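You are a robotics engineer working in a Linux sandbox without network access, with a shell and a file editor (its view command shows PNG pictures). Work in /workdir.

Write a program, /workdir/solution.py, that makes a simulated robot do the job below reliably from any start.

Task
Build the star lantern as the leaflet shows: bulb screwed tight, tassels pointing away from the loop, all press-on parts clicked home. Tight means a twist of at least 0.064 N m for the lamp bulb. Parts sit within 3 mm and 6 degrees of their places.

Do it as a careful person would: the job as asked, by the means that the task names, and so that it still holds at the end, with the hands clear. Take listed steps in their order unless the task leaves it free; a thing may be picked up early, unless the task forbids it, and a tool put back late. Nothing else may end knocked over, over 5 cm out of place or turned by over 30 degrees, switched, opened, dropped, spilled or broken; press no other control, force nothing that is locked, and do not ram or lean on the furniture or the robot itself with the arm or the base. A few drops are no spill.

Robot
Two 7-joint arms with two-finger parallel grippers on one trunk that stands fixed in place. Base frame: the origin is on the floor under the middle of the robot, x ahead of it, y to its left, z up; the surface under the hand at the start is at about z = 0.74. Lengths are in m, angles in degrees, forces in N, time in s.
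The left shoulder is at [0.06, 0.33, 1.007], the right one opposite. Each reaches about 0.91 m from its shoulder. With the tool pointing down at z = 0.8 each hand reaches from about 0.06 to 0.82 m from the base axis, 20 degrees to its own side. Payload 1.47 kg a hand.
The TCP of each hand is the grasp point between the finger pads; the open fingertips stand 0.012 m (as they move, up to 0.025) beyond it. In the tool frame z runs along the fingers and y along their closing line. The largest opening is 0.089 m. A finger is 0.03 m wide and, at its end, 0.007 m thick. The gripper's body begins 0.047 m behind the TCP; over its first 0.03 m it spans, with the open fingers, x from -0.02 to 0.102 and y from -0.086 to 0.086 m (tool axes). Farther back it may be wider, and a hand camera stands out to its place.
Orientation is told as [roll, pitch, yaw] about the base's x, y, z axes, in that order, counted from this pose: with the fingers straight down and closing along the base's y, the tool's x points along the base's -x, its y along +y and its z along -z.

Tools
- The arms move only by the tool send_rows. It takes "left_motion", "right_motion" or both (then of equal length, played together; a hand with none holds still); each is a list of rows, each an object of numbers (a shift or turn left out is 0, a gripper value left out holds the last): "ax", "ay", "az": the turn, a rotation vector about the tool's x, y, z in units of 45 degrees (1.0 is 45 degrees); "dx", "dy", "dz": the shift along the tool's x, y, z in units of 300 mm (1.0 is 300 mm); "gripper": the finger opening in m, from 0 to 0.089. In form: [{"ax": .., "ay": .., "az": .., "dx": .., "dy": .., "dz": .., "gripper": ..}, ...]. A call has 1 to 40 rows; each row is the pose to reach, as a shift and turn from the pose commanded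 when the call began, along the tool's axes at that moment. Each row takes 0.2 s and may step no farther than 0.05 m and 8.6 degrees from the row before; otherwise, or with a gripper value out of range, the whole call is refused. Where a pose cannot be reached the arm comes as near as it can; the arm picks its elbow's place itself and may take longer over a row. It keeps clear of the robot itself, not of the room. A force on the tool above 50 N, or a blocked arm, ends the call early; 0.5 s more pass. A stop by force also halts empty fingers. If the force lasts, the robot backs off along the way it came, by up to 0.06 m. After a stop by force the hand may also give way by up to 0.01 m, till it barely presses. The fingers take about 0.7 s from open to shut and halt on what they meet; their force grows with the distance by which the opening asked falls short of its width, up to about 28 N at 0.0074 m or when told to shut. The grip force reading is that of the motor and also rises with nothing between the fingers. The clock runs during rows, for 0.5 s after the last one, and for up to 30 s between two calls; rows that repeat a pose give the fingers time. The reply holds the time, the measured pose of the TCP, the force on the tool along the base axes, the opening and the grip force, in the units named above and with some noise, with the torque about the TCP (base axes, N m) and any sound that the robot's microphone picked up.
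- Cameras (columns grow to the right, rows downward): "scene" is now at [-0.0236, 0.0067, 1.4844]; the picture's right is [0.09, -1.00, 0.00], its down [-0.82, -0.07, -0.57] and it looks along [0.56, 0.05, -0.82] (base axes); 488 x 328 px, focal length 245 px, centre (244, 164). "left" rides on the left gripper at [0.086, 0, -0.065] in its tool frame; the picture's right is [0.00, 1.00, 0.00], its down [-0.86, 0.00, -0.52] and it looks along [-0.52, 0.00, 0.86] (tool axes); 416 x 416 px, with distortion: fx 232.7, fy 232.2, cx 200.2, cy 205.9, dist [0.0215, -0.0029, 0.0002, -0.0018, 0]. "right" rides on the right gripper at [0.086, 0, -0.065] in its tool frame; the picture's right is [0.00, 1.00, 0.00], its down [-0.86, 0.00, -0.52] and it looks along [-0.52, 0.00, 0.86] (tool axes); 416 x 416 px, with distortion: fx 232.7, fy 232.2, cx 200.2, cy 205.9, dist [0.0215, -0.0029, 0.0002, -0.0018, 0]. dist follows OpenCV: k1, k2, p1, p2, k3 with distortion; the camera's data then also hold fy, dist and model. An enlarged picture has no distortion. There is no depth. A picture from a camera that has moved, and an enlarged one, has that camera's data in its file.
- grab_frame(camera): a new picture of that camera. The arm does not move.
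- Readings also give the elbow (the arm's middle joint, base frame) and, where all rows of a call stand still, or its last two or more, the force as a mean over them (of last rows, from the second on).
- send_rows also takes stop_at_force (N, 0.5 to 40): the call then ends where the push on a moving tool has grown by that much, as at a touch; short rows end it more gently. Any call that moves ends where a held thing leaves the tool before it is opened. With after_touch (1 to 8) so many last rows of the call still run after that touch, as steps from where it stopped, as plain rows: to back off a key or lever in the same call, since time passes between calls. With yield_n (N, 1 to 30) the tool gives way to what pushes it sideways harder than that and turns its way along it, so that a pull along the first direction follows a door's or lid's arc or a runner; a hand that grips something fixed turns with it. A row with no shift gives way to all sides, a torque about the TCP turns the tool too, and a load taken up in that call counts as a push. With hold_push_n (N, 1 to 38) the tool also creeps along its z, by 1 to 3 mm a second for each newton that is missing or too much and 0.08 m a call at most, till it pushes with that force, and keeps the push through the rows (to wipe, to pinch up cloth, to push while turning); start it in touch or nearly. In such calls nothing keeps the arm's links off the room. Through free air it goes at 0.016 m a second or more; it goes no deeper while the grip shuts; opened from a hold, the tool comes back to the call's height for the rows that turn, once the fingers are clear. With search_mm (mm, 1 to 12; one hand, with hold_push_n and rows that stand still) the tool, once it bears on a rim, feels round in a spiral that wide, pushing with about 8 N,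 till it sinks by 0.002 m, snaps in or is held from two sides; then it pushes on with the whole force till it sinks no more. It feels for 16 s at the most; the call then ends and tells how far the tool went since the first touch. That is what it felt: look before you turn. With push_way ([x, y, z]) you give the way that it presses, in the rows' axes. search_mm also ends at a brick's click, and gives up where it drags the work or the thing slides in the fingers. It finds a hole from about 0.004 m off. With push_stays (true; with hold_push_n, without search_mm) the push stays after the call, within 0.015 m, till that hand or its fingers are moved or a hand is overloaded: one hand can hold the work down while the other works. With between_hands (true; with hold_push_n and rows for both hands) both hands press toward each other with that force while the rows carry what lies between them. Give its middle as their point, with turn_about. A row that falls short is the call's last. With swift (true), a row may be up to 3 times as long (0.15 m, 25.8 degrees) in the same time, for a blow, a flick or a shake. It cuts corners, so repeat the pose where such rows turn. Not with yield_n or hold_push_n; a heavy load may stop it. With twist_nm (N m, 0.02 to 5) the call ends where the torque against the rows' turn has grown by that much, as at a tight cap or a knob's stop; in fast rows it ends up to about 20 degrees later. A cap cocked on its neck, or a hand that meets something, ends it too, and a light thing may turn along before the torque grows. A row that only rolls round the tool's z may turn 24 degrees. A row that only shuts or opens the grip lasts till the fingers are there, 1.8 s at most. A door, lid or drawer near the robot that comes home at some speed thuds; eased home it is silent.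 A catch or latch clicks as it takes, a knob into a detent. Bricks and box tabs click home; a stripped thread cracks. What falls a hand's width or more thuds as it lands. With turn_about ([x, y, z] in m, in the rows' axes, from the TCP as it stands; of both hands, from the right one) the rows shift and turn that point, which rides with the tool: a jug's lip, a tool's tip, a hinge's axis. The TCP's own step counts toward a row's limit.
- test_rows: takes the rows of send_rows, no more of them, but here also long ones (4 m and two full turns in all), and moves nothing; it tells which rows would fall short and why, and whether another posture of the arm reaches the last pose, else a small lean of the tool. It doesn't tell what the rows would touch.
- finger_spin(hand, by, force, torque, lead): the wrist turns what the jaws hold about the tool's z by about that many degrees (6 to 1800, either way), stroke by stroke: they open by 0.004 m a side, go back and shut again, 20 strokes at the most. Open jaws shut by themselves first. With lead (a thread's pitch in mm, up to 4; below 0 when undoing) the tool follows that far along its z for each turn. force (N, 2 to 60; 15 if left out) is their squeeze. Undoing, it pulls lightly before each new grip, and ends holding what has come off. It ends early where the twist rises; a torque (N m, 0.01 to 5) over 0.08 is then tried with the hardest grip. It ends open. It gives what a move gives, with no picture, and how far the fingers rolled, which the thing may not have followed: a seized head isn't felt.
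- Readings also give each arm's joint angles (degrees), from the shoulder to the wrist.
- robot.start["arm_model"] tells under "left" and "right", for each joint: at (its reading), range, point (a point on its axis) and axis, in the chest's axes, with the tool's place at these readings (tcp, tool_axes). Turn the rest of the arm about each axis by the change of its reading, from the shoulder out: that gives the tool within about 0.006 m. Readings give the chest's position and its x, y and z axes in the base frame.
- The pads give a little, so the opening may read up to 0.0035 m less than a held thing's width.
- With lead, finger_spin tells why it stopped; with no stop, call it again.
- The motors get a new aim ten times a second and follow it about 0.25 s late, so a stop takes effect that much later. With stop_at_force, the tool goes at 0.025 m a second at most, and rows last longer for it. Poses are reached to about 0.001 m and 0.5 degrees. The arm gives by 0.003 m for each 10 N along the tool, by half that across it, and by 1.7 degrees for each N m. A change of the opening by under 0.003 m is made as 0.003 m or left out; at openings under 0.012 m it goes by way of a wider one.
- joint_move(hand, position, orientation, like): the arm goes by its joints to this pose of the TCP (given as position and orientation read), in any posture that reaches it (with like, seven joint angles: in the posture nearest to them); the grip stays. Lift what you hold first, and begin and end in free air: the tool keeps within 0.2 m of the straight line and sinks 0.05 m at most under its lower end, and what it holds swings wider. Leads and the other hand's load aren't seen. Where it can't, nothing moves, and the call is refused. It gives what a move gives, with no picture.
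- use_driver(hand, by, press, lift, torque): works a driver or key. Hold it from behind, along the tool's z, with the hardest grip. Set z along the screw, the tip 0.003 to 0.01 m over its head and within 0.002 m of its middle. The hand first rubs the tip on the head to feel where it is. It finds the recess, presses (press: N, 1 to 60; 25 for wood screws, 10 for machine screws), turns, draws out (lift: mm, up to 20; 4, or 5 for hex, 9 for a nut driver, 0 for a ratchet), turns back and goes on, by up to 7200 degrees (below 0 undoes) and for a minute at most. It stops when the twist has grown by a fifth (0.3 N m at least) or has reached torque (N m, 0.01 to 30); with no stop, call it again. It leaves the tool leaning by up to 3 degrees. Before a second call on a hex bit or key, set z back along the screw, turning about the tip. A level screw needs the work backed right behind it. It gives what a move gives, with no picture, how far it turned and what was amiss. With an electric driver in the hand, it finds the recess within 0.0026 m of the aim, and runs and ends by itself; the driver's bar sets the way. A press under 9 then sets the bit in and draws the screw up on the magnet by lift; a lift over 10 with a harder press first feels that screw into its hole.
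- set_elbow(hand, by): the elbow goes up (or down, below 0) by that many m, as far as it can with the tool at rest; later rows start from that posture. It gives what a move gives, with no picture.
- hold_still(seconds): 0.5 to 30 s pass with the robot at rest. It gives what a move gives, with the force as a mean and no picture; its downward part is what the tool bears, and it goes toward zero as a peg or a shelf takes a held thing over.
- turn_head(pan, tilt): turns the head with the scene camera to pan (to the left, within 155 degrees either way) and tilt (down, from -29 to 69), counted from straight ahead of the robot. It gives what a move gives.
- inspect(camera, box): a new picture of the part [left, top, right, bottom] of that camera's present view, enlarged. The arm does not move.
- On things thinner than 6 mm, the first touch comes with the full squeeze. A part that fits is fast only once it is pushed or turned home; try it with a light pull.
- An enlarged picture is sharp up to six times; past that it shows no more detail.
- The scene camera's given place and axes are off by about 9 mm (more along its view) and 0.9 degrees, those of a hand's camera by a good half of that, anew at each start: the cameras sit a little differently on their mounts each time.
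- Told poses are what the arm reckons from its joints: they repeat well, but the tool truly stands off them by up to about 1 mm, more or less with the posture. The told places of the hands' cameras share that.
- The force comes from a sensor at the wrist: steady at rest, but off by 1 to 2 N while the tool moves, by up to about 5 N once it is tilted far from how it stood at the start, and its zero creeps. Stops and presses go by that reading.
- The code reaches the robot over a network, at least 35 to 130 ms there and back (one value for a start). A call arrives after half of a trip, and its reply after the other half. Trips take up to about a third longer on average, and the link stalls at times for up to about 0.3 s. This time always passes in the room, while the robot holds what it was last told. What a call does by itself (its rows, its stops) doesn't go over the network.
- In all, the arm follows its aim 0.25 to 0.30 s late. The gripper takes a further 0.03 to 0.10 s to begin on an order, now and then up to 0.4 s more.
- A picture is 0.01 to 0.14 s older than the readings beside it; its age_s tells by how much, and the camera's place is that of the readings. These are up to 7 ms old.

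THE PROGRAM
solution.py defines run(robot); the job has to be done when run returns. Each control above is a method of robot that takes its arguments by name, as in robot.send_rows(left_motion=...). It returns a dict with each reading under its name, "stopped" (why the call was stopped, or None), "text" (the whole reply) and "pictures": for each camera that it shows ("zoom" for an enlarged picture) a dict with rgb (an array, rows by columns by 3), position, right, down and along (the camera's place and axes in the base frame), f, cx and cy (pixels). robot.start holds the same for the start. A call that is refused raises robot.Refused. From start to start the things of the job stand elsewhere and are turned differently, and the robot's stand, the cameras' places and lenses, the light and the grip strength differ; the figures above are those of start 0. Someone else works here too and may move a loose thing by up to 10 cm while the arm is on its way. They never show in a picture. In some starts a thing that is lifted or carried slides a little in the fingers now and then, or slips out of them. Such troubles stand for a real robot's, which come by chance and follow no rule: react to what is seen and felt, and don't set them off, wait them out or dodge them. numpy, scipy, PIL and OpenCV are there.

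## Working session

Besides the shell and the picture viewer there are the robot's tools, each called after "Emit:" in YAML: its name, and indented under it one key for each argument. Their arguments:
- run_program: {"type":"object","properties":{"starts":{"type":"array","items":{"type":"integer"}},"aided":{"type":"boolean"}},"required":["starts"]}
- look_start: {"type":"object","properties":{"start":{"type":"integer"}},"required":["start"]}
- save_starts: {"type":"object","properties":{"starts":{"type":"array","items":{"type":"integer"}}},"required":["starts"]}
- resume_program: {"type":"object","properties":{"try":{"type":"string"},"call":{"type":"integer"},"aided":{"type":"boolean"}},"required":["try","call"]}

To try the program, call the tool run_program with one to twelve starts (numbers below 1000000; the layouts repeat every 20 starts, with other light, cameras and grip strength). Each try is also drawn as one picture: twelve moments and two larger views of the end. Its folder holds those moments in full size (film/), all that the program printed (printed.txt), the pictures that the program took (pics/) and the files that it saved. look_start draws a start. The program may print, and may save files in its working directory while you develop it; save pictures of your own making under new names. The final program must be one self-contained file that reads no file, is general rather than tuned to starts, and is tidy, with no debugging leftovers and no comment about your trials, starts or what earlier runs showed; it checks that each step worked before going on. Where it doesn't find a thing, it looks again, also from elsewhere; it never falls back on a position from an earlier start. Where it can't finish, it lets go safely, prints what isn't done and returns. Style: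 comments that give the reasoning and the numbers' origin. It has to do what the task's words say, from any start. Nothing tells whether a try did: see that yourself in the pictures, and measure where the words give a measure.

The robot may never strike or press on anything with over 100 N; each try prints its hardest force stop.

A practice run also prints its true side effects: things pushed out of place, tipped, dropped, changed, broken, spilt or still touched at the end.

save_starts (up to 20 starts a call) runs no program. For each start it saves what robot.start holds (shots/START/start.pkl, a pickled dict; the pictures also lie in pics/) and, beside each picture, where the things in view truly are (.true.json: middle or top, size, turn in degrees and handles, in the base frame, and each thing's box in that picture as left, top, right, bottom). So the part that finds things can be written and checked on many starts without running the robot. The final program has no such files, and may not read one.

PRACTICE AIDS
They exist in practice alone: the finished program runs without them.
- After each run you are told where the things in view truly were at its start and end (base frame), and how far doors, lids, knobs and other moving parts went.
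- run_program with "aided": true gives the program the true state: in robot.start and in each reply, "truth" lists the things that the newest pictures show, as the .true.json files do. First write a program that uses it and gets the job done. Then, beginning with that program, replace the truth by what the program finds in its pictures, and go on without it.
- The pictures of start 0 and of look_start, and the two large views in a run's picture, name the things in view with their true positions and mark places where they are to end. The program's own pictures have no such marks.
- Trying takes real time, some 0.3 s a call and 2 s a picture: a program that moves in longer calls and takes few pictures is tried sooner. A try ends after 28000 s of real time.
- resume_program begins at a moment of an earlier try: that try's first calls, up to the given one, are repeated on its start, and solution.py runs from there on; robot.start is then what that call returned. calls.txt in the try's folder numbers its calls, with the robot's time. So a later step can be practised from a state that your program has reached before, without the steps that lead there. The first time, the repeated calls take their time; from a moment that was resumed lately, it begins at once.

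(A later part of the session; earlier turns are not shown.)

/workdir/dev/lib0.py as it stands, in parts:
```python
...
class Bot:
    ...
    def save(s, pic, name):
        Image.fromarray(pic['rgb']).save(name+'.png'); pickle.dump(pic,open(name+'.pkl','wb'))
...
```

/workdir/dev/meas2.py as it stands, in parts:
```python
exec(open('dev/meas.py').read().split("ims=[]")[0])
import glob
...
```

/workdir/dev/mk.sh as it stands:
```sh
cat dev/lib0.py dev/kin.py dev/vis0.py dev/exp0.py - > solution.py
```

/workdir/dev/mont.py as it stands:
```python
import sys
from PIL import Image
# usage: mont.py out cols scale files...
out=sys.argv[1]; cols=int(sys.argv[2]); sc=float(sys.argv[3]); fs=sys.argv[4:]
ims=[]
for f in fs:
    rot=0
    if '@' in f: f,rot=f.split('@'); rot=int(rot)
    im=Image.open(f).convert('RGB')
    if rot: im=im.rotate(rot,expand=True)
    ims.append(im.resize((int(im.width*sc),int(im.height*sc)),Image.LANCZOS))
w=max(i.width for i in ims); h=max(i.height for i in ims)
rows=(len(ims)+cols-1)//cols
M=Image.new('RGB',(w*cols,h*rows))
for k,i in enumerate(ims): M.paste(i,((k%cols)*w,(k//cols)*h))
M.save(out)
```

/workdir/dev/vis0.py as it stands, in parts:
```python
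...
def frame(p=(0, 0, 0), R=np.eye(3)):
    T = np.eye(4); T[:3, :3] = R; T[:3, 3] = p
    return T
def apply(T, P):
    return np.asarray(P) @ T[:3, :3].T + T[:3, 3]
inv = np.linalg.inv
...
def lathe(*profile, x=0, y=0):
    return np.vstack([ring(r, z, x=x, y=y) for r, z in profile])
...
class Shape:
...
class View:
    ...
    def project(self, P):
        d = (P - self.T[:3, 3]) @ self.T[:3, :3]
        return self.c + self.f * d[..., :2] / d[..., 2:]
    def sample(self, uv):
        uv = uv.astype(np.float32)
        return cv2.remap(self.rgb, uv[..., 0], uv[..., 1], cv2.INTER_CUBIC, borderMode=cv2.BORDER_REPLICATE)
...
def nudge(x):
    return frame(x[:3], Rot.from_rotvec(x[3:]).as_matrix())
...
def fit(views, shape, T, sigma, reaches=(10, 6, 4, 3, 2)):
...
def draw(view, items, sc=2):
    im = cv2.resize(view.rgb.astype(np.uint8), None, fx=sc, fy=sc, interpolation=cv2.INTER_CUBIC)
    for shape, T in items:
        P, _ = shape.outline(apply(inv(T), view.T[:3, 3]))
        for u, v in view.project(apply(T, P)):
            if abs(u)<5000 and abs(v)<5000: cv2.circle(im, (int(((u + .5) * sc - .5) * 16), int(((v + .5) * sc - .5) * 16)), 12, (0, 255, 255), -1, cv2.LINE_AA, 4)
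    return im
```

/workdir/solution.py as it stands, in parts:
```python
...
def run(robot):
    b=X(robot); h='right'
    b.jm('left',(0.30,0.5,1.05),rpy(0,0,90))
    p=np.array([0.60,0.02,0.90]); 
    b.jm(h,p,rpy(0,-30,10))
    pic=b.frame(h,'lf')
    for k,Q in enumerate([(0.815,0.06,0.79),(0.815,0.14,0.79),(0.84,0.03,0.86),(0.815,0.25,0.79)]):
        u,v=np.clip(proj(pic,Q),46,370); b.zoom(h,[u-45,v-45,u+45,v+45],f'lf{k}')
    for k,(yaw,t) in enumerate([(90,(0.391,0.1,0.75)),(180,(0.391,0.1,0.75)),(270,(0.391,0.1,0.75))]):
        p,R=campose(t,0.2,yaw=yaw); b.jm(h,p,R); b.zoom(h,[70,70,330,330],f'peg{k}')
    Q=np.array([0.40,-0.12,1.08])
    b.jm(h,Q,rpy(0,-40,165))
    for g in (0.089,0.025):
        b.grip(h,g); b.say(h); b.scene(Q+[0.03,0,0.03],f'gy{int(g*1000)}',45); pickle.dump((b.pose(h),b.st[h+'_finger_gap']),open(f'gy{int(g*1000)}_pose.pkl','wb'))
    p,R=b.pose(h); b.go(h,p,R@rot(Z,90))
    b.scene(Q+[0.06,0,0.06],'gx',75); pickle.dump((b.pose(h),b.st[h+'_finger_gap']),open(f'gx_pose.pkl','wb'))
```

View /workdir/pics/m.png

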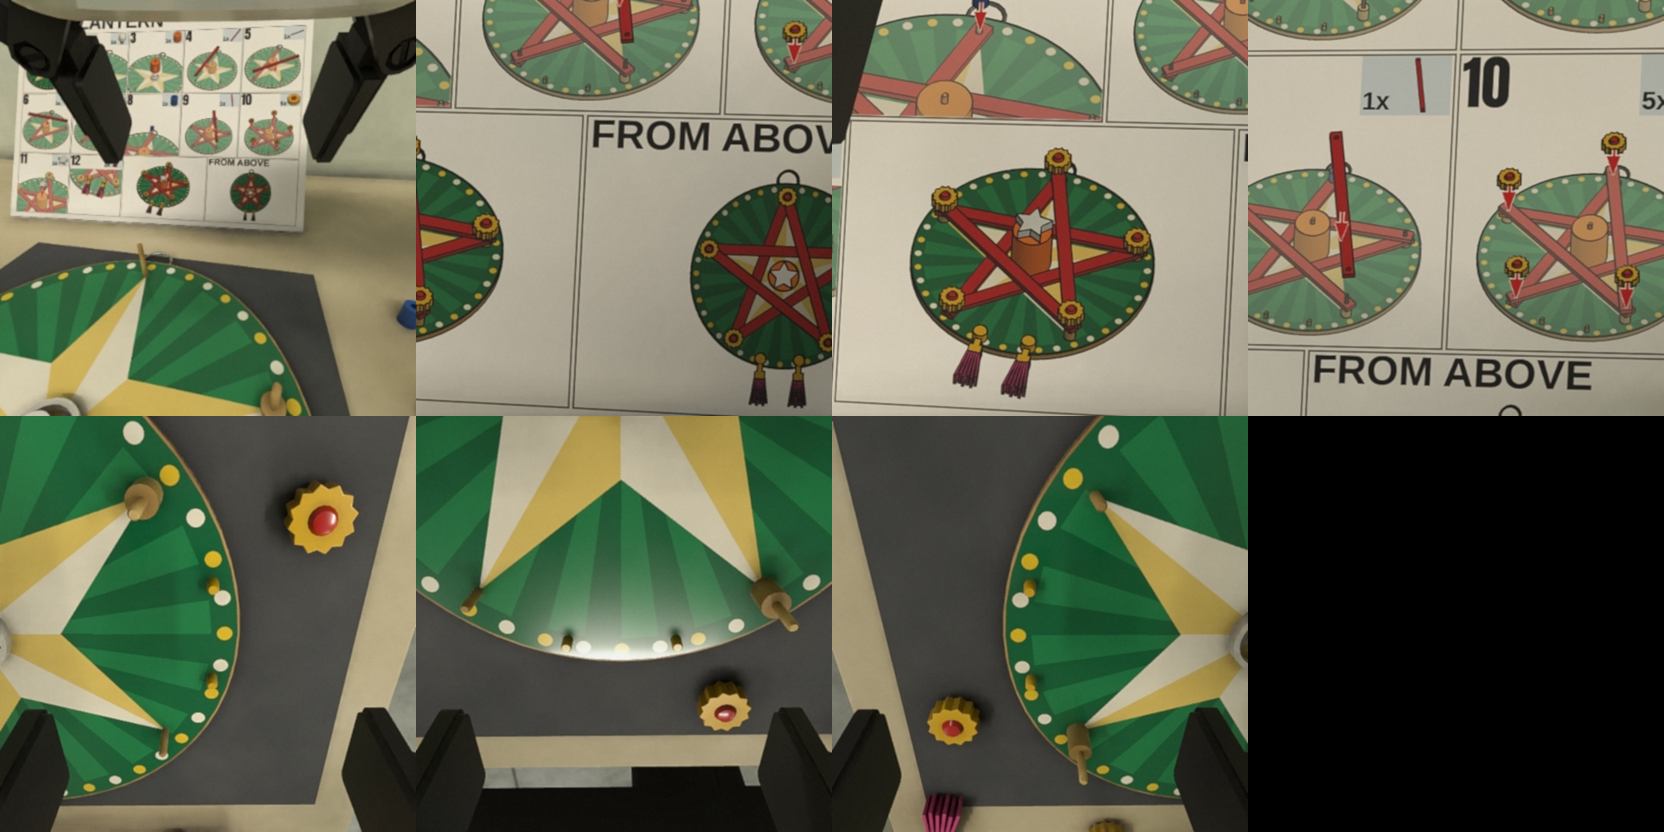

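View /workdir/pics/m2.png

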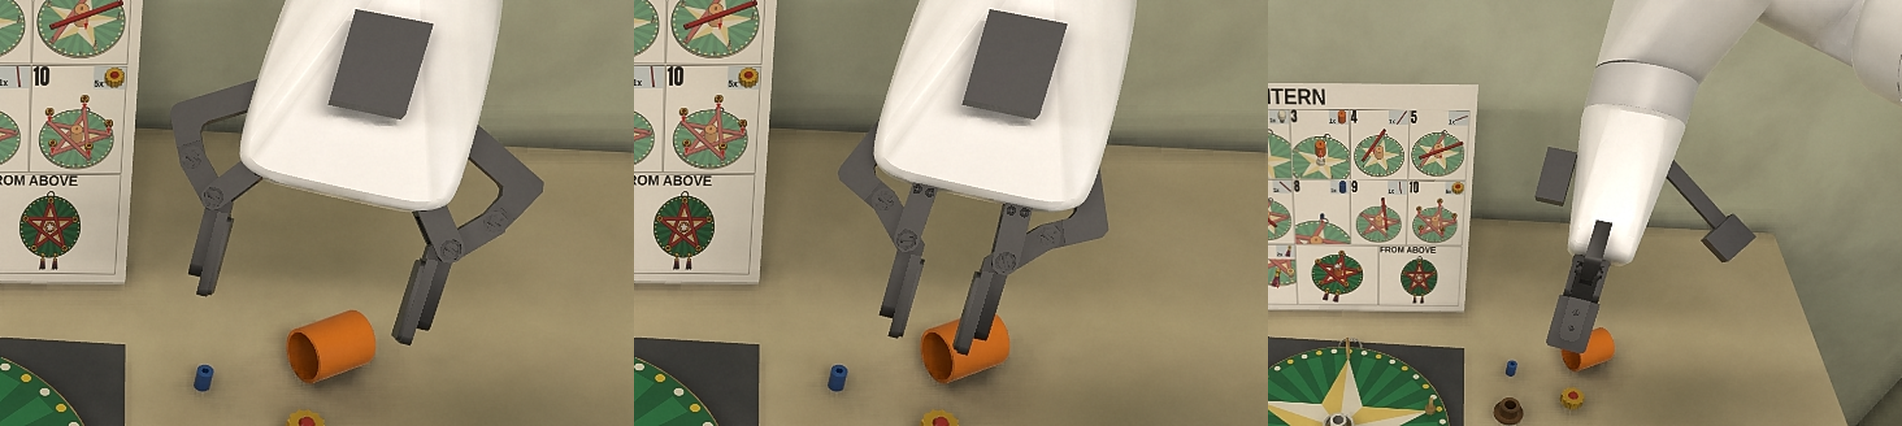

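```bash
cd /workdir; cat > dev/t.py <<'EOF'
for f in ('lib0','kin','vis0','exp0'): exec(open(f'dev/{f}.py').read())
from scipy.optimize import least_squares
d='runs/020_start0/'
def rect(v,T,ax,xr,yr,off=0,st=0.00025):
    X,Y=np.meshgrid(np.arange(*xr,st),np.arange(*yr,st)); P=np.zeros(X.shape+(3,)); P[...,ax[0]]=X; P[...,ax[1]]=Y; P[...,3-ax[0]-ax[1]]=off
    im=v.sample(v.project(apply(T,P))).clip(0,255).astype(np.uint8).copy()
    for k in range(int(np.ceil(xr[0]*100)),int(xr[1]*100)+1):
        u=int((k/100-xr[0])/st); cv2.line(im,(u,0),(u,2000),(255,0,0) if k==0 else (0,200,255),1); cv2.putText(im,str(k*10),(u+1,12),0,0.35,(255,255,0))
    for k in range(int(np.ceil(yr[0]*100)),int(yr[1]*100)+1):
        u=int((k/100-yr[0])/st); cv2.line(im,(0,u),(2000,u),(255,0,0) if k==0 else (0,200,255),1); cv2.putText(im,str(k*10),(0,u-1),0,0.35,(255,255,0))
    return im
(p,R),g=pickle.load(open(d+'gy25_pose.pkl','rb')); v=View(pickle.load(open(d+'gy25.pkl','rb')))
a=rect(v,frame(p,R),(1,2),(-0.09,0.09),(-0.14,0.04),0)
(p,R),g=pickle.load(open(d+'gx_pose.pkl','rb')); v=View(pickle.load(open(d+'gx.pkl','rb')))
b=rect(v,frame(p,R),(0,2),(-0.07,0.12),(-0.14,0.04),0)
Image.fromarray(np.hstack([a,b])).save('pics/m.png')
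EOF
python dev/t.py
```

```text
(no output)
```

View /workdir/pics/m.png

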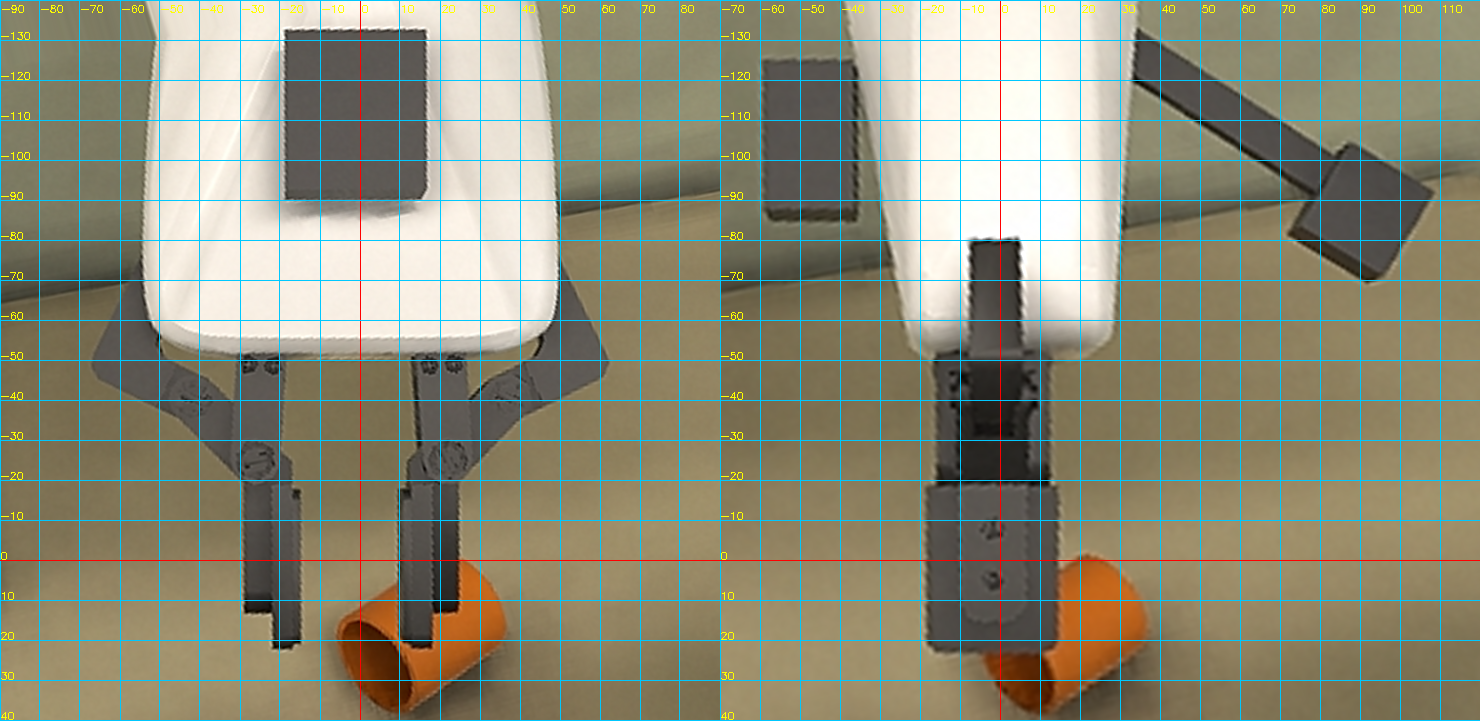

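```bash
cd /workdir
cat > dev/t.py <<'EOF'
for f in ('lib0','kin','vis0','exp0'): exec(open(f'dev/{f}.py').read())
np.set_printoptions(precision=2,suppress=True)
from scipy.optimize import least_squares
d='runs/020_start0/'
x=pickle.load(open('dev/x.pkl','rb'))
L=frame((0.518,0.1003,0.75))
def dots(v,L,rng=0.004,step=0.0004):
    nt=16; g=np.arange(-nt,nt+1)*step; rr=np.hypot(*np.meshgrid(g,g))
    tm=np.clip((0.004-rr)/0.001+0.5,0,1).astype(np.float32); mask=(rr<=0.0064).astype(np.float32)
    n=nt+int(rng/step); g=np.arange(-n,n+1)*step; X,Y=np.meshgrid(g,g); P=[];U=[]
    for k in range(40):
        a=np.radians(9*k); P0=np.array([.138*np.cos(a),.138*np.sin(a),0])
        uv=v.project(apply(L,P0+np.stack([X,Y,0*X],-1)))
        if uv.min()<0 or uv.max()>415: continue
        s=np.nan_to_num(cv2.matchTemplate(v.sample(uv)[...,0].copy(),tm,cv2.TM_CCOEFF_NORMED,mask=mask),posinf=0,neginf=0)
        j,i=np.unravel_index(s.argmax(),s.shape)
        if s[j,i]<0.93 or not(0<i<len(s)-1 and 0<j<len(s)-1): continue
        dx=0.5*(s[j,i-1]-s[j,i+1])/(s[j,i-1]-2*s[j,i]+s[j,i+1]); dy=0.5*(s[j-1,i]-s[j+1,i])/(s[j-1,i]-2*s[j,i]+s[j+1,i])
        P.append(P0); U.append(v.project(apply(L,P0+[(i+dx-(n-nt))*step,(j+dy-(n-nt))*step,0])))
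    return np.array(P),np.array(U)
V=[]
for k in range(3):
    v=View(pickle.load(open(d+f'peg{k}.pkl','rb')),x[:6]); P,U=dots(v,L)
    q=least_squares(lambda e:np.r_[(v.project(apply(L@nudge(e),P))-U).ravel(),e[3:5]*30],np.zeros(6),x_scale=0.01,loss='soft_l1',f_scale=0.2)
    print(len(P),q.x*1e3,q.fun.std()); v.T=inv(L@nudge(q.x))@v.T; V.append(v)
ims=[]
for y in (28,-28):
    for r,h in ((2.5,9),(2.7,9),(2.8,8),(2.5,8),(2.7,10)):
        S=Shape(lathe((r,0),(r,h-1),(r-0.8,h)))
        T,s=fit(V,S,frame((-0.127,y/1000,0)),[.002,.002,.001,1e-5,1e-5,1e-5],(6,4,3,2,2)); print(r,h,T[:3,3]*1e3,s)
    S=Shape(lathe((2.7,0),(2.7,8),(1.9,9)))
    T,s=fit(V,S,frame((-0.127,y/1000,0)),[.002,.002,1e-5,1e-5,1e-5,1e-5],(6,4,3,2,2)); print('fix',T[:3,3]*1e3,s)
    for v in V:
        u=(v.project(T[:3,3])*6).astype(int); ims.append(draw(v,[(S,T)],6)[u[1]-130:u[1]+130,u[0]-130:u[0]+130])
a=Image.open(d+'lf0.png').rotate(180).crop((260,160,416,416)).resize((624,1024),Image.LANCZOS); a.save('pics/a.png')
Image.fromarray(np.vstack([np.hstack(ims[:3]),np.hstack(ims[3:])])).save('pics/m.png')
EOF
python dev/t.py; python dev/mont.py pics/m2.png 2 2.2 runs/020_start0/lf0.png@180 runs/020_start0/lf1.png@180
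```

```text
10 [ 0.01  0.74 -0.55 -0.26  1.37  0.81] 0.08095504693494096
3 [-0.83  0.44 -0.12  1.91  0.29 -1.52] 0.06929034880920577
9 [-1.   -0.27 -0.45 -2.23  1.78  0.75] 0.06809251391224999
2.5 9 [-126.54   29.16    0.68] 0.46592445747719186
2.7 9 [-126.53   28.92    0.67] 0.4465861739531162
2.8 8 [-126.91   28.97    0.16] 0.40375567861482653
2.5 8 [-126.6    29.21    0.38] 0.45012407599254495
2.7 10 [-126.39   28.82    0.23] 0.45506398924057007
fix [-126.74   28.96    0.  ] 0.4330446198606279
2.5 9 [-126.52  -28.83    0.88] 0.4794154939040231
2.7 9 [-126.45  -28.6     0.73] 0.47472711347571894
2.8 8 [-126.72  -28.71    0.4 ] 0.41365018734965775
2.5 8 [-126.53  -28.84    0.92] 0.4492709406507191
2.7 10 [-126.4   -28.58    0.44] 0.4751485547553111
fix [-126.76  -28.66    0.  ] 0.46010996284991773
```

View /workdir/pics/m.png

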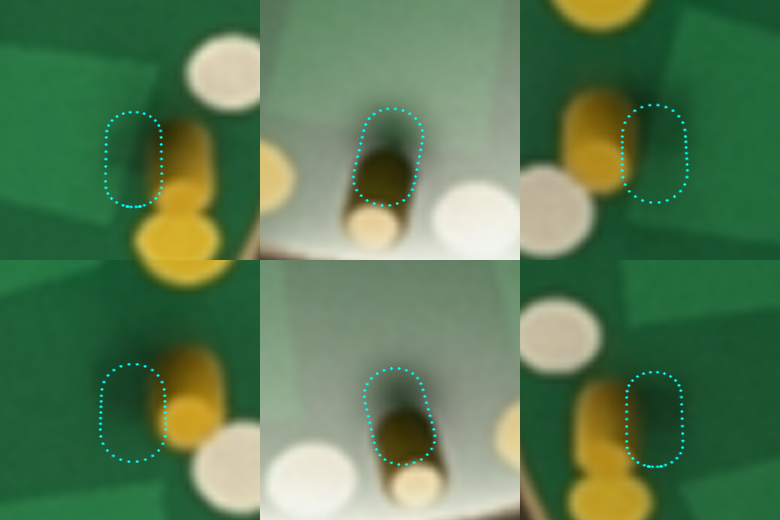

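```bash
cd /workdir; sed -i 's/-0.127,y/-0.1315,y/g' dev/t.py; python dev/t.py
```

```text
10 [ 0.01  0.74 -0.55 -0.26  1.37  0.81] 0.08095504693494096
3 [-0.83  0.44 -0.12  1.91  0.29 -1.52] 0.06929034880920577
9 [-1.   -0.27 -0.45 -2.23  1.78  0.75] 0.06809251391224999
2.5 9 [-131.87   29.79    0.  ] 0.7065625444864713
2.7 9 [-131.63   30.12   -0.37] 0.8063990430019325
2.8 8 [-131.55   30.15   -0.26] 0.7891553367201769
2.5 8 [-131.94   29.86    0.18] 0.6312304119511877
2.7 10 [-131.58   30.08   -0.59] 0.8639787743428825
fix [-131.65   30.05   -0.  ] 0.8032317677612482
2.5 9 [-131.9   -29.61    0.01] 0.7190418356283471
2.7 9 [-131.59  -30.05   -0.49] 0.8271165798054763
2.8 8 [-131.56  -30.06   -0.22] 0.8469048724202758
2.5 8 [-131.95  -29.73   -0.02] 0.6752418354841029
2.7 10 [-131.62  -30.03   -0.51] 0.871609649092634
fix [-131.65  -30.03   -0.  ] 0.8225022461436682
```

View /workdir/pics/m.png

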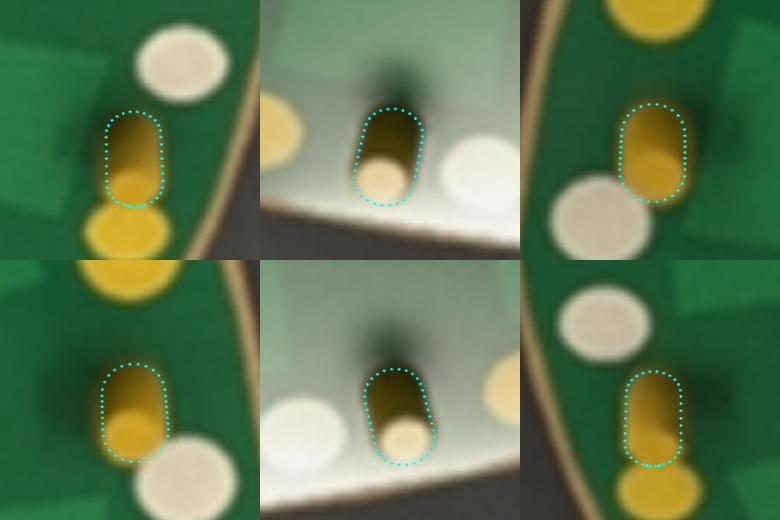

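View /workdir/pics/m2.png

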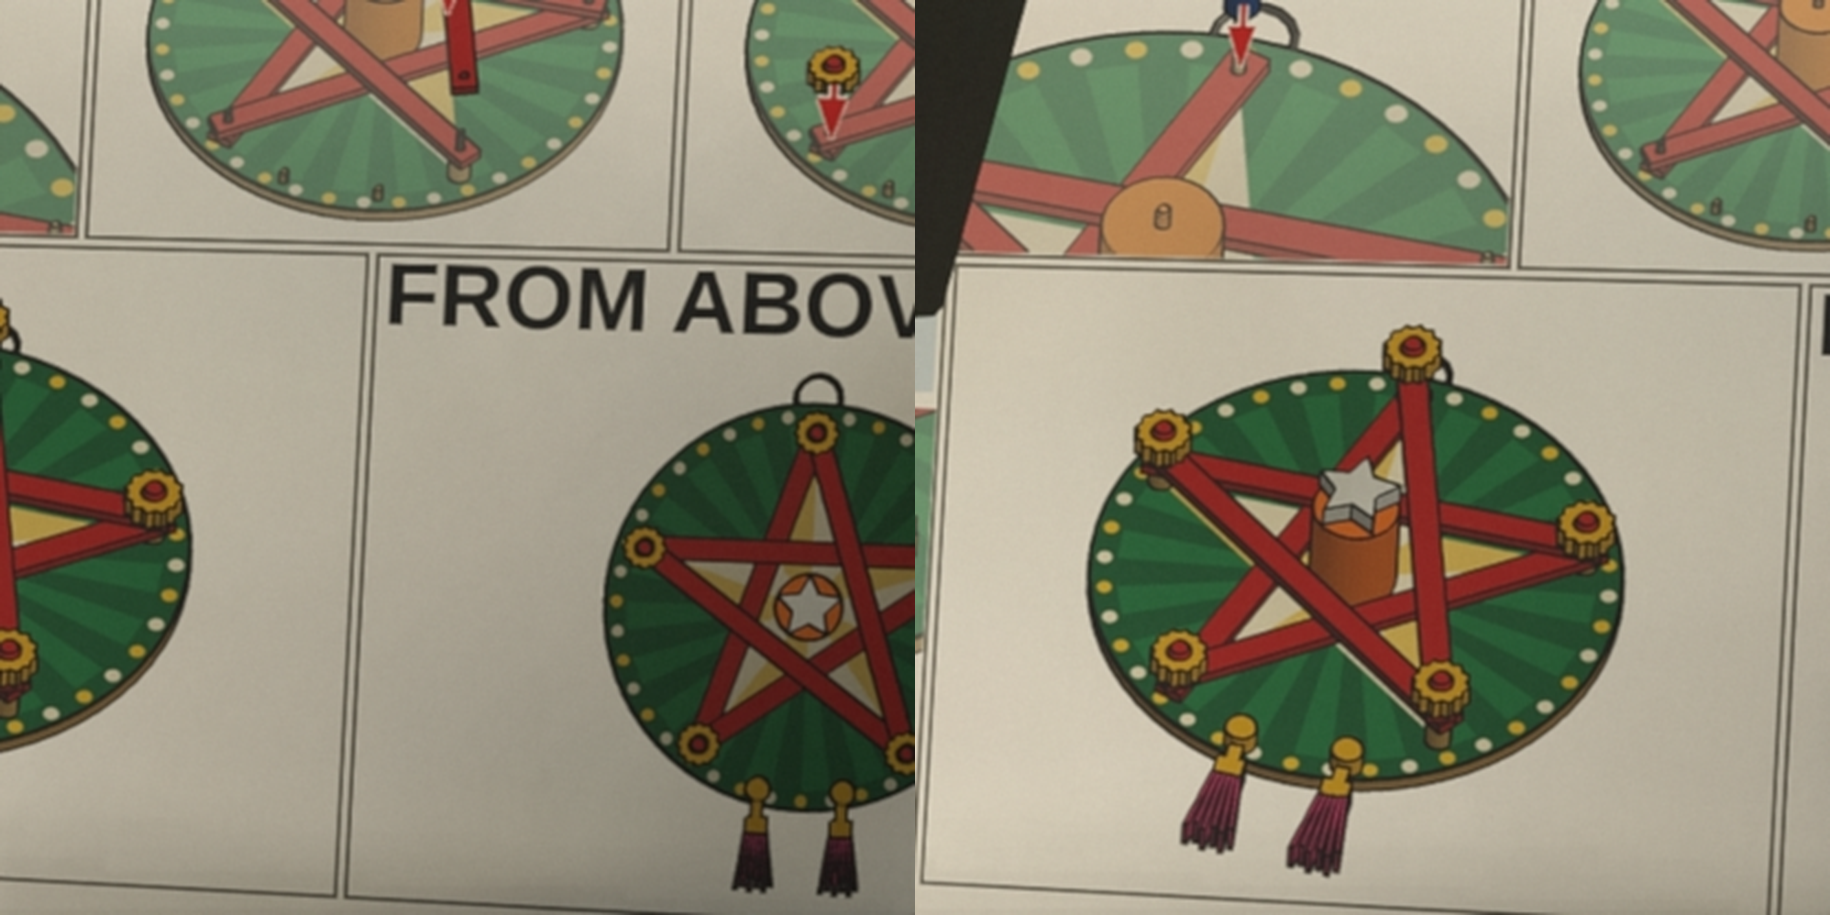

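```bash
cd /workdir
cat > dev/p1_geom.py <<'EOF'
"""Builds the star lantern: finds each part, carries it to its place, presses it home and checks it.

Poses are 4 x 4 matrices in metres. Shapes are written in millimetres, as they were measured in
enlarged pictures. The fits leave less than a millimetre of play, which is less than the error of
the arms and cameras, so a held part and the lantern are always measured by the same camera from
the same spot: the errors common to both then drop out.
"""
import functools
import itertools
from dataclasses import dataclass

import cv2
import numpy as np
from numpy.linalg import inv, norm
from scipy.optimize import least_squares
from scipy.spatial import ConvexHull
from scipy.spatial.transform import Rotation

MM = 0.001
X, Y, Z = np.eye(3)
DOWN = np.diag([-1.0, 1.0, -1.0, 1.0])  # the tool at roll, pitch and yaw 0
TABLE = 0.74                            # the height that the task gives; the cameras refine it


class Trouble(Exception):
    """A step did not go as it should and has to be tried anew."""


# ---------------------------------------------------------------------------------------------
# Poses and shapes

def pose(position=(0, 0, 0), axes=np.eye(3)):
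    T = np.eye(4)
    T[:3, :3], T[:3, 3] = axes, position
    return T


def turn(axis, degrees):
    return pose(axes=Rotation.from_rotvec(np.radians(degrees) * axis).as_matrix())


def nudge(x):
    """The pose of a shift x[:3] and a rotation vector x[3:]."""
    return pose(x[:3], Rotation.from_rotvec(x[3:]).as_matrix())


def raised(T, height):
    return pose(height * Z) @ T


def apply(T, points):
    return np.asarray(points) @ T[:3, :3].T + T[:3, 3]


def apart(A, B):
    """Distance and angle (degrees) between two poses."""
    cosine = (np.trace(A[:3, :3].T @ B[:3, :3]) - 1) / 2
    return norm(A[:3, 3] - B[:3, 3]), np.degrees(np.arccos(np.clip(cosine, -1, 1)))


def heading(direction):
    return np.degrees(np.arctan2(direction[1], direction[0]))


def polar(radius, degrees, z=0.0):
    return np.array([radius * np.cos(np.radians(degrees)), radius * np.sin(np.radians(degrees)), z])


def lathe(*profile, at=(0, 0, 0)):
    """Corners of a round body, from (radius, height) pairs."""
    return np.array([polar(r, a, z) + at for r, z in profile for a in range(0, 360, 10)]) * MM


def block(xs, ys, zs):
    return np.array(list(itertools.product(xs, ys, zs))) * MM


def toothed(count, outer, inner, heights):
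    """One convex wedge for each point of a star or tooth of a wheel."""
    half = 180 / count
    wedge = [(0, 0), (inner, -half), (outer, 0), (inner, half)]
    return [np.array([polar(r, a + 2 * half * k, z) for r, a in wedge for z in heights]) * MM
            for k in range(count)]


class Shape:
    """A union of convex pieces, each given by its corners."""

    def __init__(self, *pieces):
        self.pieces, self.planes, marks = pieces, [], []
        for k, corners in enumerate(pieces):
            hull = ConvexHull(corners)
            faces = hull.equations
            self.planes.append(np.unique(faces.round(7), axis=0))
            for face, (ends, neighbours) in enumerate(zip(hull.simplices, hull.neighbors)):
                for i, other in enumerate(neighbours):
                    if other > face and faces[face, :3] @ faces[other, :3] < 0.9999:
                        a, b = corners[np.delete(ends, i)]
                        count = int(np.ceil(norm(b - a) / (1.5 * MM)))
                        spots = a + np.outer((np.arange(count) + 0.5) / count, b - a)
                        rest = np.r_[(b - a) / norm(b - a), faces[face, :3], faces[other, :3], k]
                        marks.append(np.c_[spots, np.tile(rest, (count, 1))])
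        # Marks along all edges: place, direction, the normals of the two faces, and the piece.
        self.marks, self.along, self.left, self.right, self.owner = np.hsplit(np.vstack(marks), [3, 6, 9, 12])
        self.corners = np.vstack(pieces)
        self.cloud = self.marks[np.unique((self.marks / (3 * MM)).round(), axis=0, return_index=True)[1]]

    def distance(self, points):
        """A lower bound of the distance to the nearest of the points; below zero if one is inside."""
        return min((points @ p[:, :3].T + p[:, 3]).max(1).min(initial=1.0) for p in self.planes)

    def hides(self, points, eye, owner=None, margin=0.05 * MM):
        """Which points are hidden from the eye by pieces other than their owner."""
        hidden = np.zeros(len(points), bool)
        for k, planes in enumerate(self.planes):
            slope = (eye - points) @ planes[:, :3].T + 1e-12
            crossing = (margin - points @ planes[:, :3].T - planes[:, 3]) / slope
            enters = np.where(slope < 0, crossing, 0).max(1).clip(0)
            leaves = np.where(slope > 0, crossing, 1).min(1)
            hidden |= (enters < leaves) & (owner != k)
        return hidden

    def outline(self, eye):
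        """The marks on the silhouette and on visible sharp edges, with their directions."""
        left, right = (((eye - self.marks) * normal).sum(1) > 0 for normal in (self.left, self.right))
        sharp = (self.left * self.right).sum(1) < 0.5
        shown = np.flatnonzero((left != right) | (left & sharp))
        shown = shown[~self.hides(self.marks[shown], eye, self.owner[shown, 0])]
        return self.marks[shown], self.along[shown]
EOF
cat > dev/t.py <<'EOF'
for f in ('lib0','kin','vis0','exp0'): exec(open(f'dev/{f}.py').read())
np.set_printoptions(precision=2,suppress=True)
x=pickle.load(open('dev/x.pkl','rb'))
def rect(v,T,xr,yr,st=0.00016):
    X,Y=np.meshgrid(np.arange(*xr,st),np.arange(*yr,st)); P=np.stack([X,Y,0*X],-1)
    im=v.sample(v.project(apply(T,P))).clip(0,255).astype(np.uint8).copy()
    for k in range(int(np.ceil(xr[0]*200)),int(xr[1]*200)+1):
        u=int((k/200-xr[0])/st); im[::4,min(u,im.shape[1]-1)]=(0,200,255); cv2.putText(im,str(k*5),(u+1,12),0,0.35,(255,255,255))
    for k in range(int(np.ceil(yr[0]*200)),int(yr[1]*200)+1):
        u=int((k/200-yr[0])/st); im[min(u,im.shape[0]-1),::4]=(0,200,255); cv2.putText(im,str(k*5),(0,u-1),0,0.35,(255,255,255))
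    return im
print(open('dev/meas2.py').read()); print(open('dev/meas.py').read()[-1500:])
EOF
python dev/t.py; python dev/mont.py pics/m.png 4 1.1 runs/006_start0/{bulb,shade,bead,star}.png runs/006_start0/{tassel,tassel_full,slats,sock}.png
```

```text
exec(open('dev/meas.py').read().split("ims=[]")[0])
import glob
vs=[View(pickle.load(open(f,'rb')),x[:6]) for f in sorted(glob.glob('runs/015_start0/s*.pkl'))]
R=rot(Z,-62)@rot((0,1,0),90)
mk=lambda p:Shape(lathe((p[0],0),(p[0],p[1])),lathe((p[2],-.1),(p[2],-.12)),lathe((p[3],p[1]+.1),(p[3],p[4]-1.3),(p[3]-1,p[4])))
ims=[]
for v in vs:
    par,T,sc=tune(v,mk,[24,54,21.5,2.8,63],frame(np.array((0.675,-0.239,0.764))-R[:,2]*0.0315,R),[1e-5,.003,.003,.1,1e-5,1e-5]); print(par,T[:3,3],sc); ims.append(draw(v,[(mk(par),T)],1.5))
Image.fromarray(np.hstack(ims)[::-1,::-1]).save('pics/m.png')

r V(name); par,T,sc=tune(v,mk,par,T,sig); print(name,par,T[:3,3],Rot.from_matrix(T[:3,:3]).as_euler('xyz',degrees=True),round(sc,2)); ims.append(draw(v,[(mk(par),T)],1.5))
go('ros',lambda p:Shape(*star(12,p[0],p[1],0,p[2]),lathe((p[3],p[2]+.1),(p[3]*.8,p[2]+2.5),(1,16))),[15,12.5,12,6.5],frame((0.534,-0.336,0.74),rot(Z,105)),flat)
go('bead',lambda p:Shape(lathe((p[0],0),(p[0],p[1])),lathe((p[2],p[1]+.1),(p[2],p[1]+.12))),[6.8,18,2.9],frame((0.642,-0.13,0.74)),flat)
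go('star',lambda p:Shape(*star(5,p[0],p[1],p[2],p[3])),[24,11,5,14],frame((0.462,-0.232,0.74),rot(Z,30)),flat)
v=V('cup'); c=v.ground((416-286/1.15,416-190/1.15),0.744)[0]; c[2]=0.74
go('cup',lambda p:Shape(lathe((p[0],0),(p[0],p[1])),lathe((p[2],p[1]+.1),(p[2],p[3])),lathe((p[4],p[3]+.1),(p[4],p[3]+.12))),[19,4,12.5,20,7.5],frame(c),flat)
R=rot(Z,95)@rot((0,1,0),-90)
go('bulb',lambda p:Shape(lathe((p[0],0),(p[1],p[2]),(p[1],p[3])),lathe((p[4],p[3]+.1),(12.5,p[5]),(12.5,p[6]),(p[7],p[8]),(p[9],46))),[4,6.6,3,17,9,23,38,9.5,43.5,4],frame(np.array((0.364,-0.147,0.7525))-R[:,2]*0.023,R),[1e-5,.003,.003,.1,1e-5,1e-5])
v=V('tassel'); c=v.ground((416-(878-478)/1.15,416-248/1.15),0.753)[0]; c[2]=0.74
def tas(p): return Shape(lathe((p[0],0),(p[0],p[1])),box((8,p[2]),(-p[3],p[3]),(p[4],p[5])),box((p[2]+.1,p[6]),(-p[7],p[7]),(p[8],p[9])))
go('tassel',tas,[9,13,20,3,5,11,31,7,1,15],frame(c,rot(Z,80)),[.003,.003,1e-5,1e-5,.03,.1])
Image.fromarray(np.vstack([np.hstack(ims[i:i+3]) for i in (0,3)])[::-1,::-1]).save('pics/m.png')
```

View /workdir/pics/m.png

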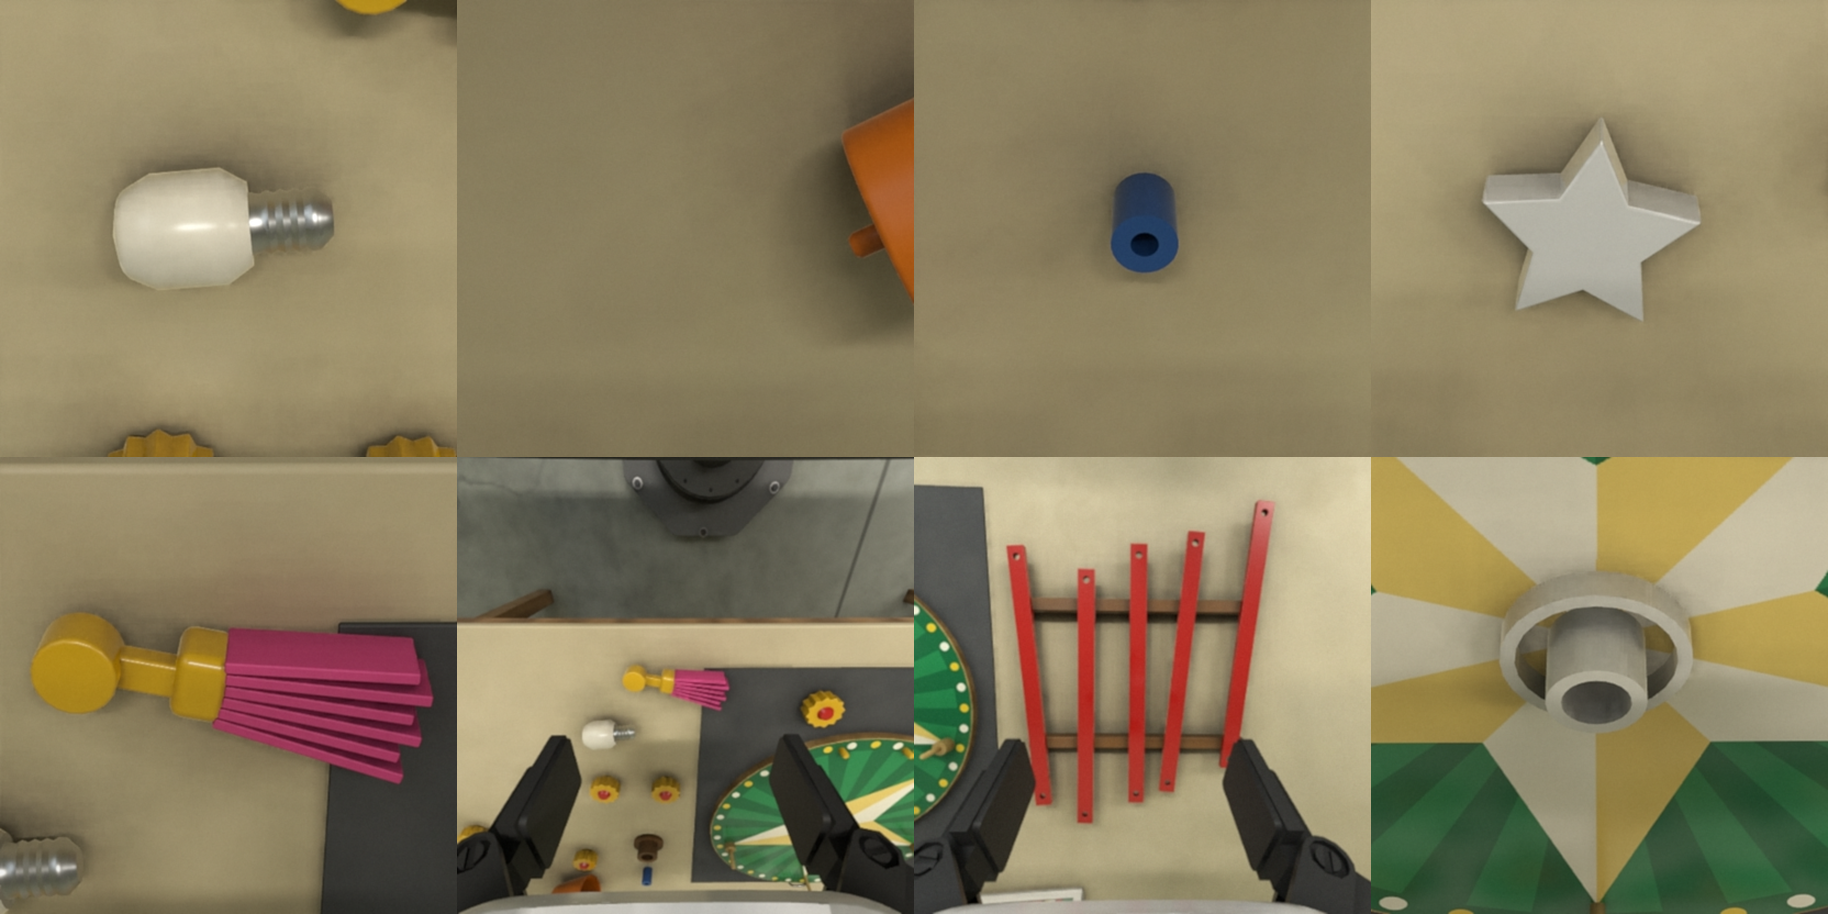

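```bash
cd /workdir; grep -n "grip" runs/016_start0/solution.py | tail -4; python - <<'EOF'
import pickle
d=pickle.load(open('shots/0/start.pkl','rb'))
print([k for k in d]); print(d['arm_model']['right']['range'], d['arm_model']['left']['range']); print(d['arm_model']['right']['point'],d['arm_model']['right']['axis'], d['arm_model']['right']['tcp'])
print({k:(v.shape if hasattr(v,'shape') else v) for k,v in d['pictures']['left'].items()})
z=pickle.load(open('runs/020_start0/peg0.pkl','rb')); print({k:(v.shape if hasattr(v,'shape') else v) for k,v in z.items()})
z=pickle.load(open('runs/020_start0/gx.pkl','rb')); print({k:(v.shape if hasattr(v,'shape') else v) for k,v in z.items()})
for s in range(10):
    d=pickle.load(open(f'shots/{s}/start.pkl','rb')); print(s,d['left_position'],d['left_joint angles'],d['right_position'],d['right_joint angles'],d['chest position'],d['chest axes'][0])
EOF
cat runs/013_start0/printed.txt | cut -c1-330 | tail -12
```

```text
46:        t=s.st; print(tag, t['clock'], t[h+'_position'], t[h+'_orientation'], 'F',t[h+'_wrist_force'],'T',t[h+'_torque'],'gap',t[h+'_finger_gap'],t[h+'_grip_force'],'q',t[h+'_joint angles'], t['stopped'])
210:        t=s.st; print(tag,t['clock'],t[h+'_position'],t[h+'_orientation'],'F',t[h+'_wrist_force'],'T',t[h+'_torque'],'gap',t[h+'_finger_gap'],t[h+'_grip_force'],rep['stopped'])
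228:    b.go(h,[0.62,-0.22,0.92],grip=0.066)
231:    b.send(h,[{'gripper':0.0}],'close'); b.hand(h,'a')
['stopped', 'text', 'clock', 'left_position', 'left_orientation', 'left_wrist_force', 'left_torque', 'left_finger_gap', 'left_grip_force', 'left_joint angles', 'left_elbow', 'right_position', 'right_orientation', 'right_wrist_force', 'right_torque', 'right_finger_gap', 'right_grip_force', 'right_joint angles', 'right_elbow', 'chest position', 'chest axes', 'head pan, tilt', 'pictures', 'arm_model']
[[-175.0, 175.0], [-116.0, 118.0], [-175.0, 175.0], [-3.0, 181.0], [-175.0, 175.0], [-95.0, 178.0], [-175.0, 175.0]] [[-175.0, 175.0], [-116.0, 118.0], [-175.0, 175.0], [-3.0, 181.0], [-175.0, 175.0], [-95.0, 178.0], [-175.0, 175.0]]
[[0.06, -0.33, 0.0], [0.06, -0.33, 0.0], [0.1477, -0.5042, 0.2186], [0.1944, -0.4803, 0.219], [0.5162, -0.3427, 0.2486], [0.5162, -0.3427, 0.2486], [0.5808, -0.3028, 0.1516]] [[0.0, 0.0, 1.0], [-0.8932, -0.4496, 0.0], [0.2993, -0.5946, 0.7462], [-0.3444, 0.662, 0.6657], [0.8484, 0.5231, -0.0813], [-0.5248, 0.8513, 0.0004], [-0.0007, 0.0, -1.0]] [0.5807, -0.3028, 0.0018]
{'position': (3,), 'right': (3,), 'down': (3,), 'along': (3,), 'f': 232.7, 'cx': 200.2, 'cy': 205.9, 'fy': 232.2, 'dist': (5,), 'model': 'radial', 'age_s': 0.044, 'rgb': (416, 416, 3)}
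{'position': (3,), 'right': (3,), 'down': (3,), 'along': (3,), 'f': 374.0, 'cx': 207.7, 'cy': 217.3, 'age_s': 0.053, 'rgb': (416, 416, 3)}
{'position': (3,), 'right': (3,), 'down': (3,), 'along': (3,), 'f': 530.8, 'cx': 84.6, 'cy': 352.7, 'age_s': 0.02, 'rgb': (328, 488, 3)}
0 [0.361, 0.1518, 1.0856] [61.5, -27.7, -23.5, 121.2, -10.7, 84.6, -138.5] [0.5808, -0.3026, 1.0089] [116.7, -41.7, -89.4, 96.8, -41.9, 85.4, -148.3] [-0.0, -0.0001, 1.007] [1.0, 0.0004, 0.0]
1 [0.3878, 0.0534, 1.0761] [32.8, -9.7, 6.7, 109.4, 1.1, 80.3, -140.8] [0.4489, -0.458, 1.0563] [-84.0, -26.1, 53.4, 115.7, 21.1, 81.2, 143.0] [0.0001, -0.0001, 1.007] [1.0, 0.0004, 0.0]
2 [0.4433, 0.1338, 0.9837] [40.0, -8.2, -12.2, 122.9, -1.8, 65.1, -151.3] [0.4052, -0.2234, 1.0523] [77.6, -36.5, -45.2, 124.1, -25.2, 84.1, -138.6] [0.0, 0.0001, 1.007] [1.0, 0.0004, 0.0]
3 [0.4627, -0.026, 1.0748] [26.4, 12.6, 17.6, 84.3, -3.8, 83.8, -135.9] [0.3946, -0.4853, 1.0435] [-67.3, -27.0, 34.3, 125.2, 15.2, 78.1, 140.7] [0.0, -0.0001, 1.0071] [1.0, 0.0, 0.0]
4 [0.3884, -0.0501, 1.0862] [35.6, 5.0, 14.4, 91.5, -1.3, 83.6, -129.9] [0.4142, -0.4892, 1.054] [-67.0, -22.6, 35.5, 120.3, 13.2, 78.6, 143.6] [-0.0, 0.0001, 1.007] [1.0, 0.0, 0.0]
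5 [0.3744, 0.116, 1.0721] [60.7, -20.9, -21.8, 118.9, -7.6, 80.7, -138.5] [0.3813, -0.2626, 1.0614] [72.6, -44.7, -41.3, 127.3, -27.8, 89.2, -139.3] [-0.0001, -0.0001, 1.0071] [1.0, 0.0004, 0.0]
6 [0.4465, 0.1205, 0.9787] [31.6, -6.0, -3.0, 121.6, -0.3, 64.5, -151.2] [0.4079, -0.2185, 1.0815] [78.2, -34.4, -44.0, 118.6, -23.2, 87.8, -139.4] [-0.0001, 0.0, 1.0071] [1.0, 0.0004, 0.0]
7 [0.3834, 0.0804, 1.0586] [39.7, -13.7, -1.8, 116.2, -0.4, 77.5, -141.9] [0.4253, -0.2892, 1.0397] [63.5, -33.3, -44.6, 125.3, -23.0, 80.6, -152.0] [-0.0001, -0.0001, 1.007] [1.0, 0.0004, 0.0]
8 [0.4467, 0.1212, 1.037] [41.0, -7.9, -11.8, 113.8, -1.7, 73.9, -150.2] [0.4098, -0.2161, 1.0351] [78.9, -35.5, -47.1, 125.9, -25.6, 80.9, -138.0] [0.0, -0.0001, 1.0071] [1.0, 0.0004, 0.0]
9 [0.4543, 0.089, 0.9918] [28.2, -2.3, 3.2, 115.4, 0.1, 66.9, -148.6] [0.4627, -0.2418, 0.9821] [76.8, -23.0, -57.3, 125.9, -20.7, 68.3, -150.4] [-0.0001, -0.0001, 1.007] [1.0, 0.0004, 0.0]
    > strokes: 2
    > stopped: the twist at the wrist rose to the torque asked for
   truth lantern back [0.529, 0.101, 0.766] -90.0 0 [0.742, 0.789]
   truth lamp bulb [0.518, 0.101, 0.774] -161.0 0 [0.751, 0.797]
['stopped', 'text', 'clock', 'chest position', 'chest axes', 'head pan, tilt', 'fingers rolled', 'strokes', 'truth', 'pictures']
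spin 141.3 [0.5179, 0.1004, 0.8004] [-0.2, -0.6, -154.8] F [-0.3, -0.1, -0.3] T [0.02, -0.04, 0.0] gap 0.0377 0.0 the twist at the wrist rose to the torque asked for
    > fingers rolled: 1.0
    > strokes: 2
    > stopped: the twist at the wrist rose to the torque asked for
   truth lantern back [0.528, 0.1, 0.766] -93.0 0 [0.742, 0.789]
   truth lamp bulb [0.517, 0.101, 0.774] -163.0 0 [0.751, 0.797]
['stopped', 'text', 'clock', 'chest position', 'chest axes', 'head pan, tilt', 'fingers rolled', 'strokes', 'truth', 'pictures']
```

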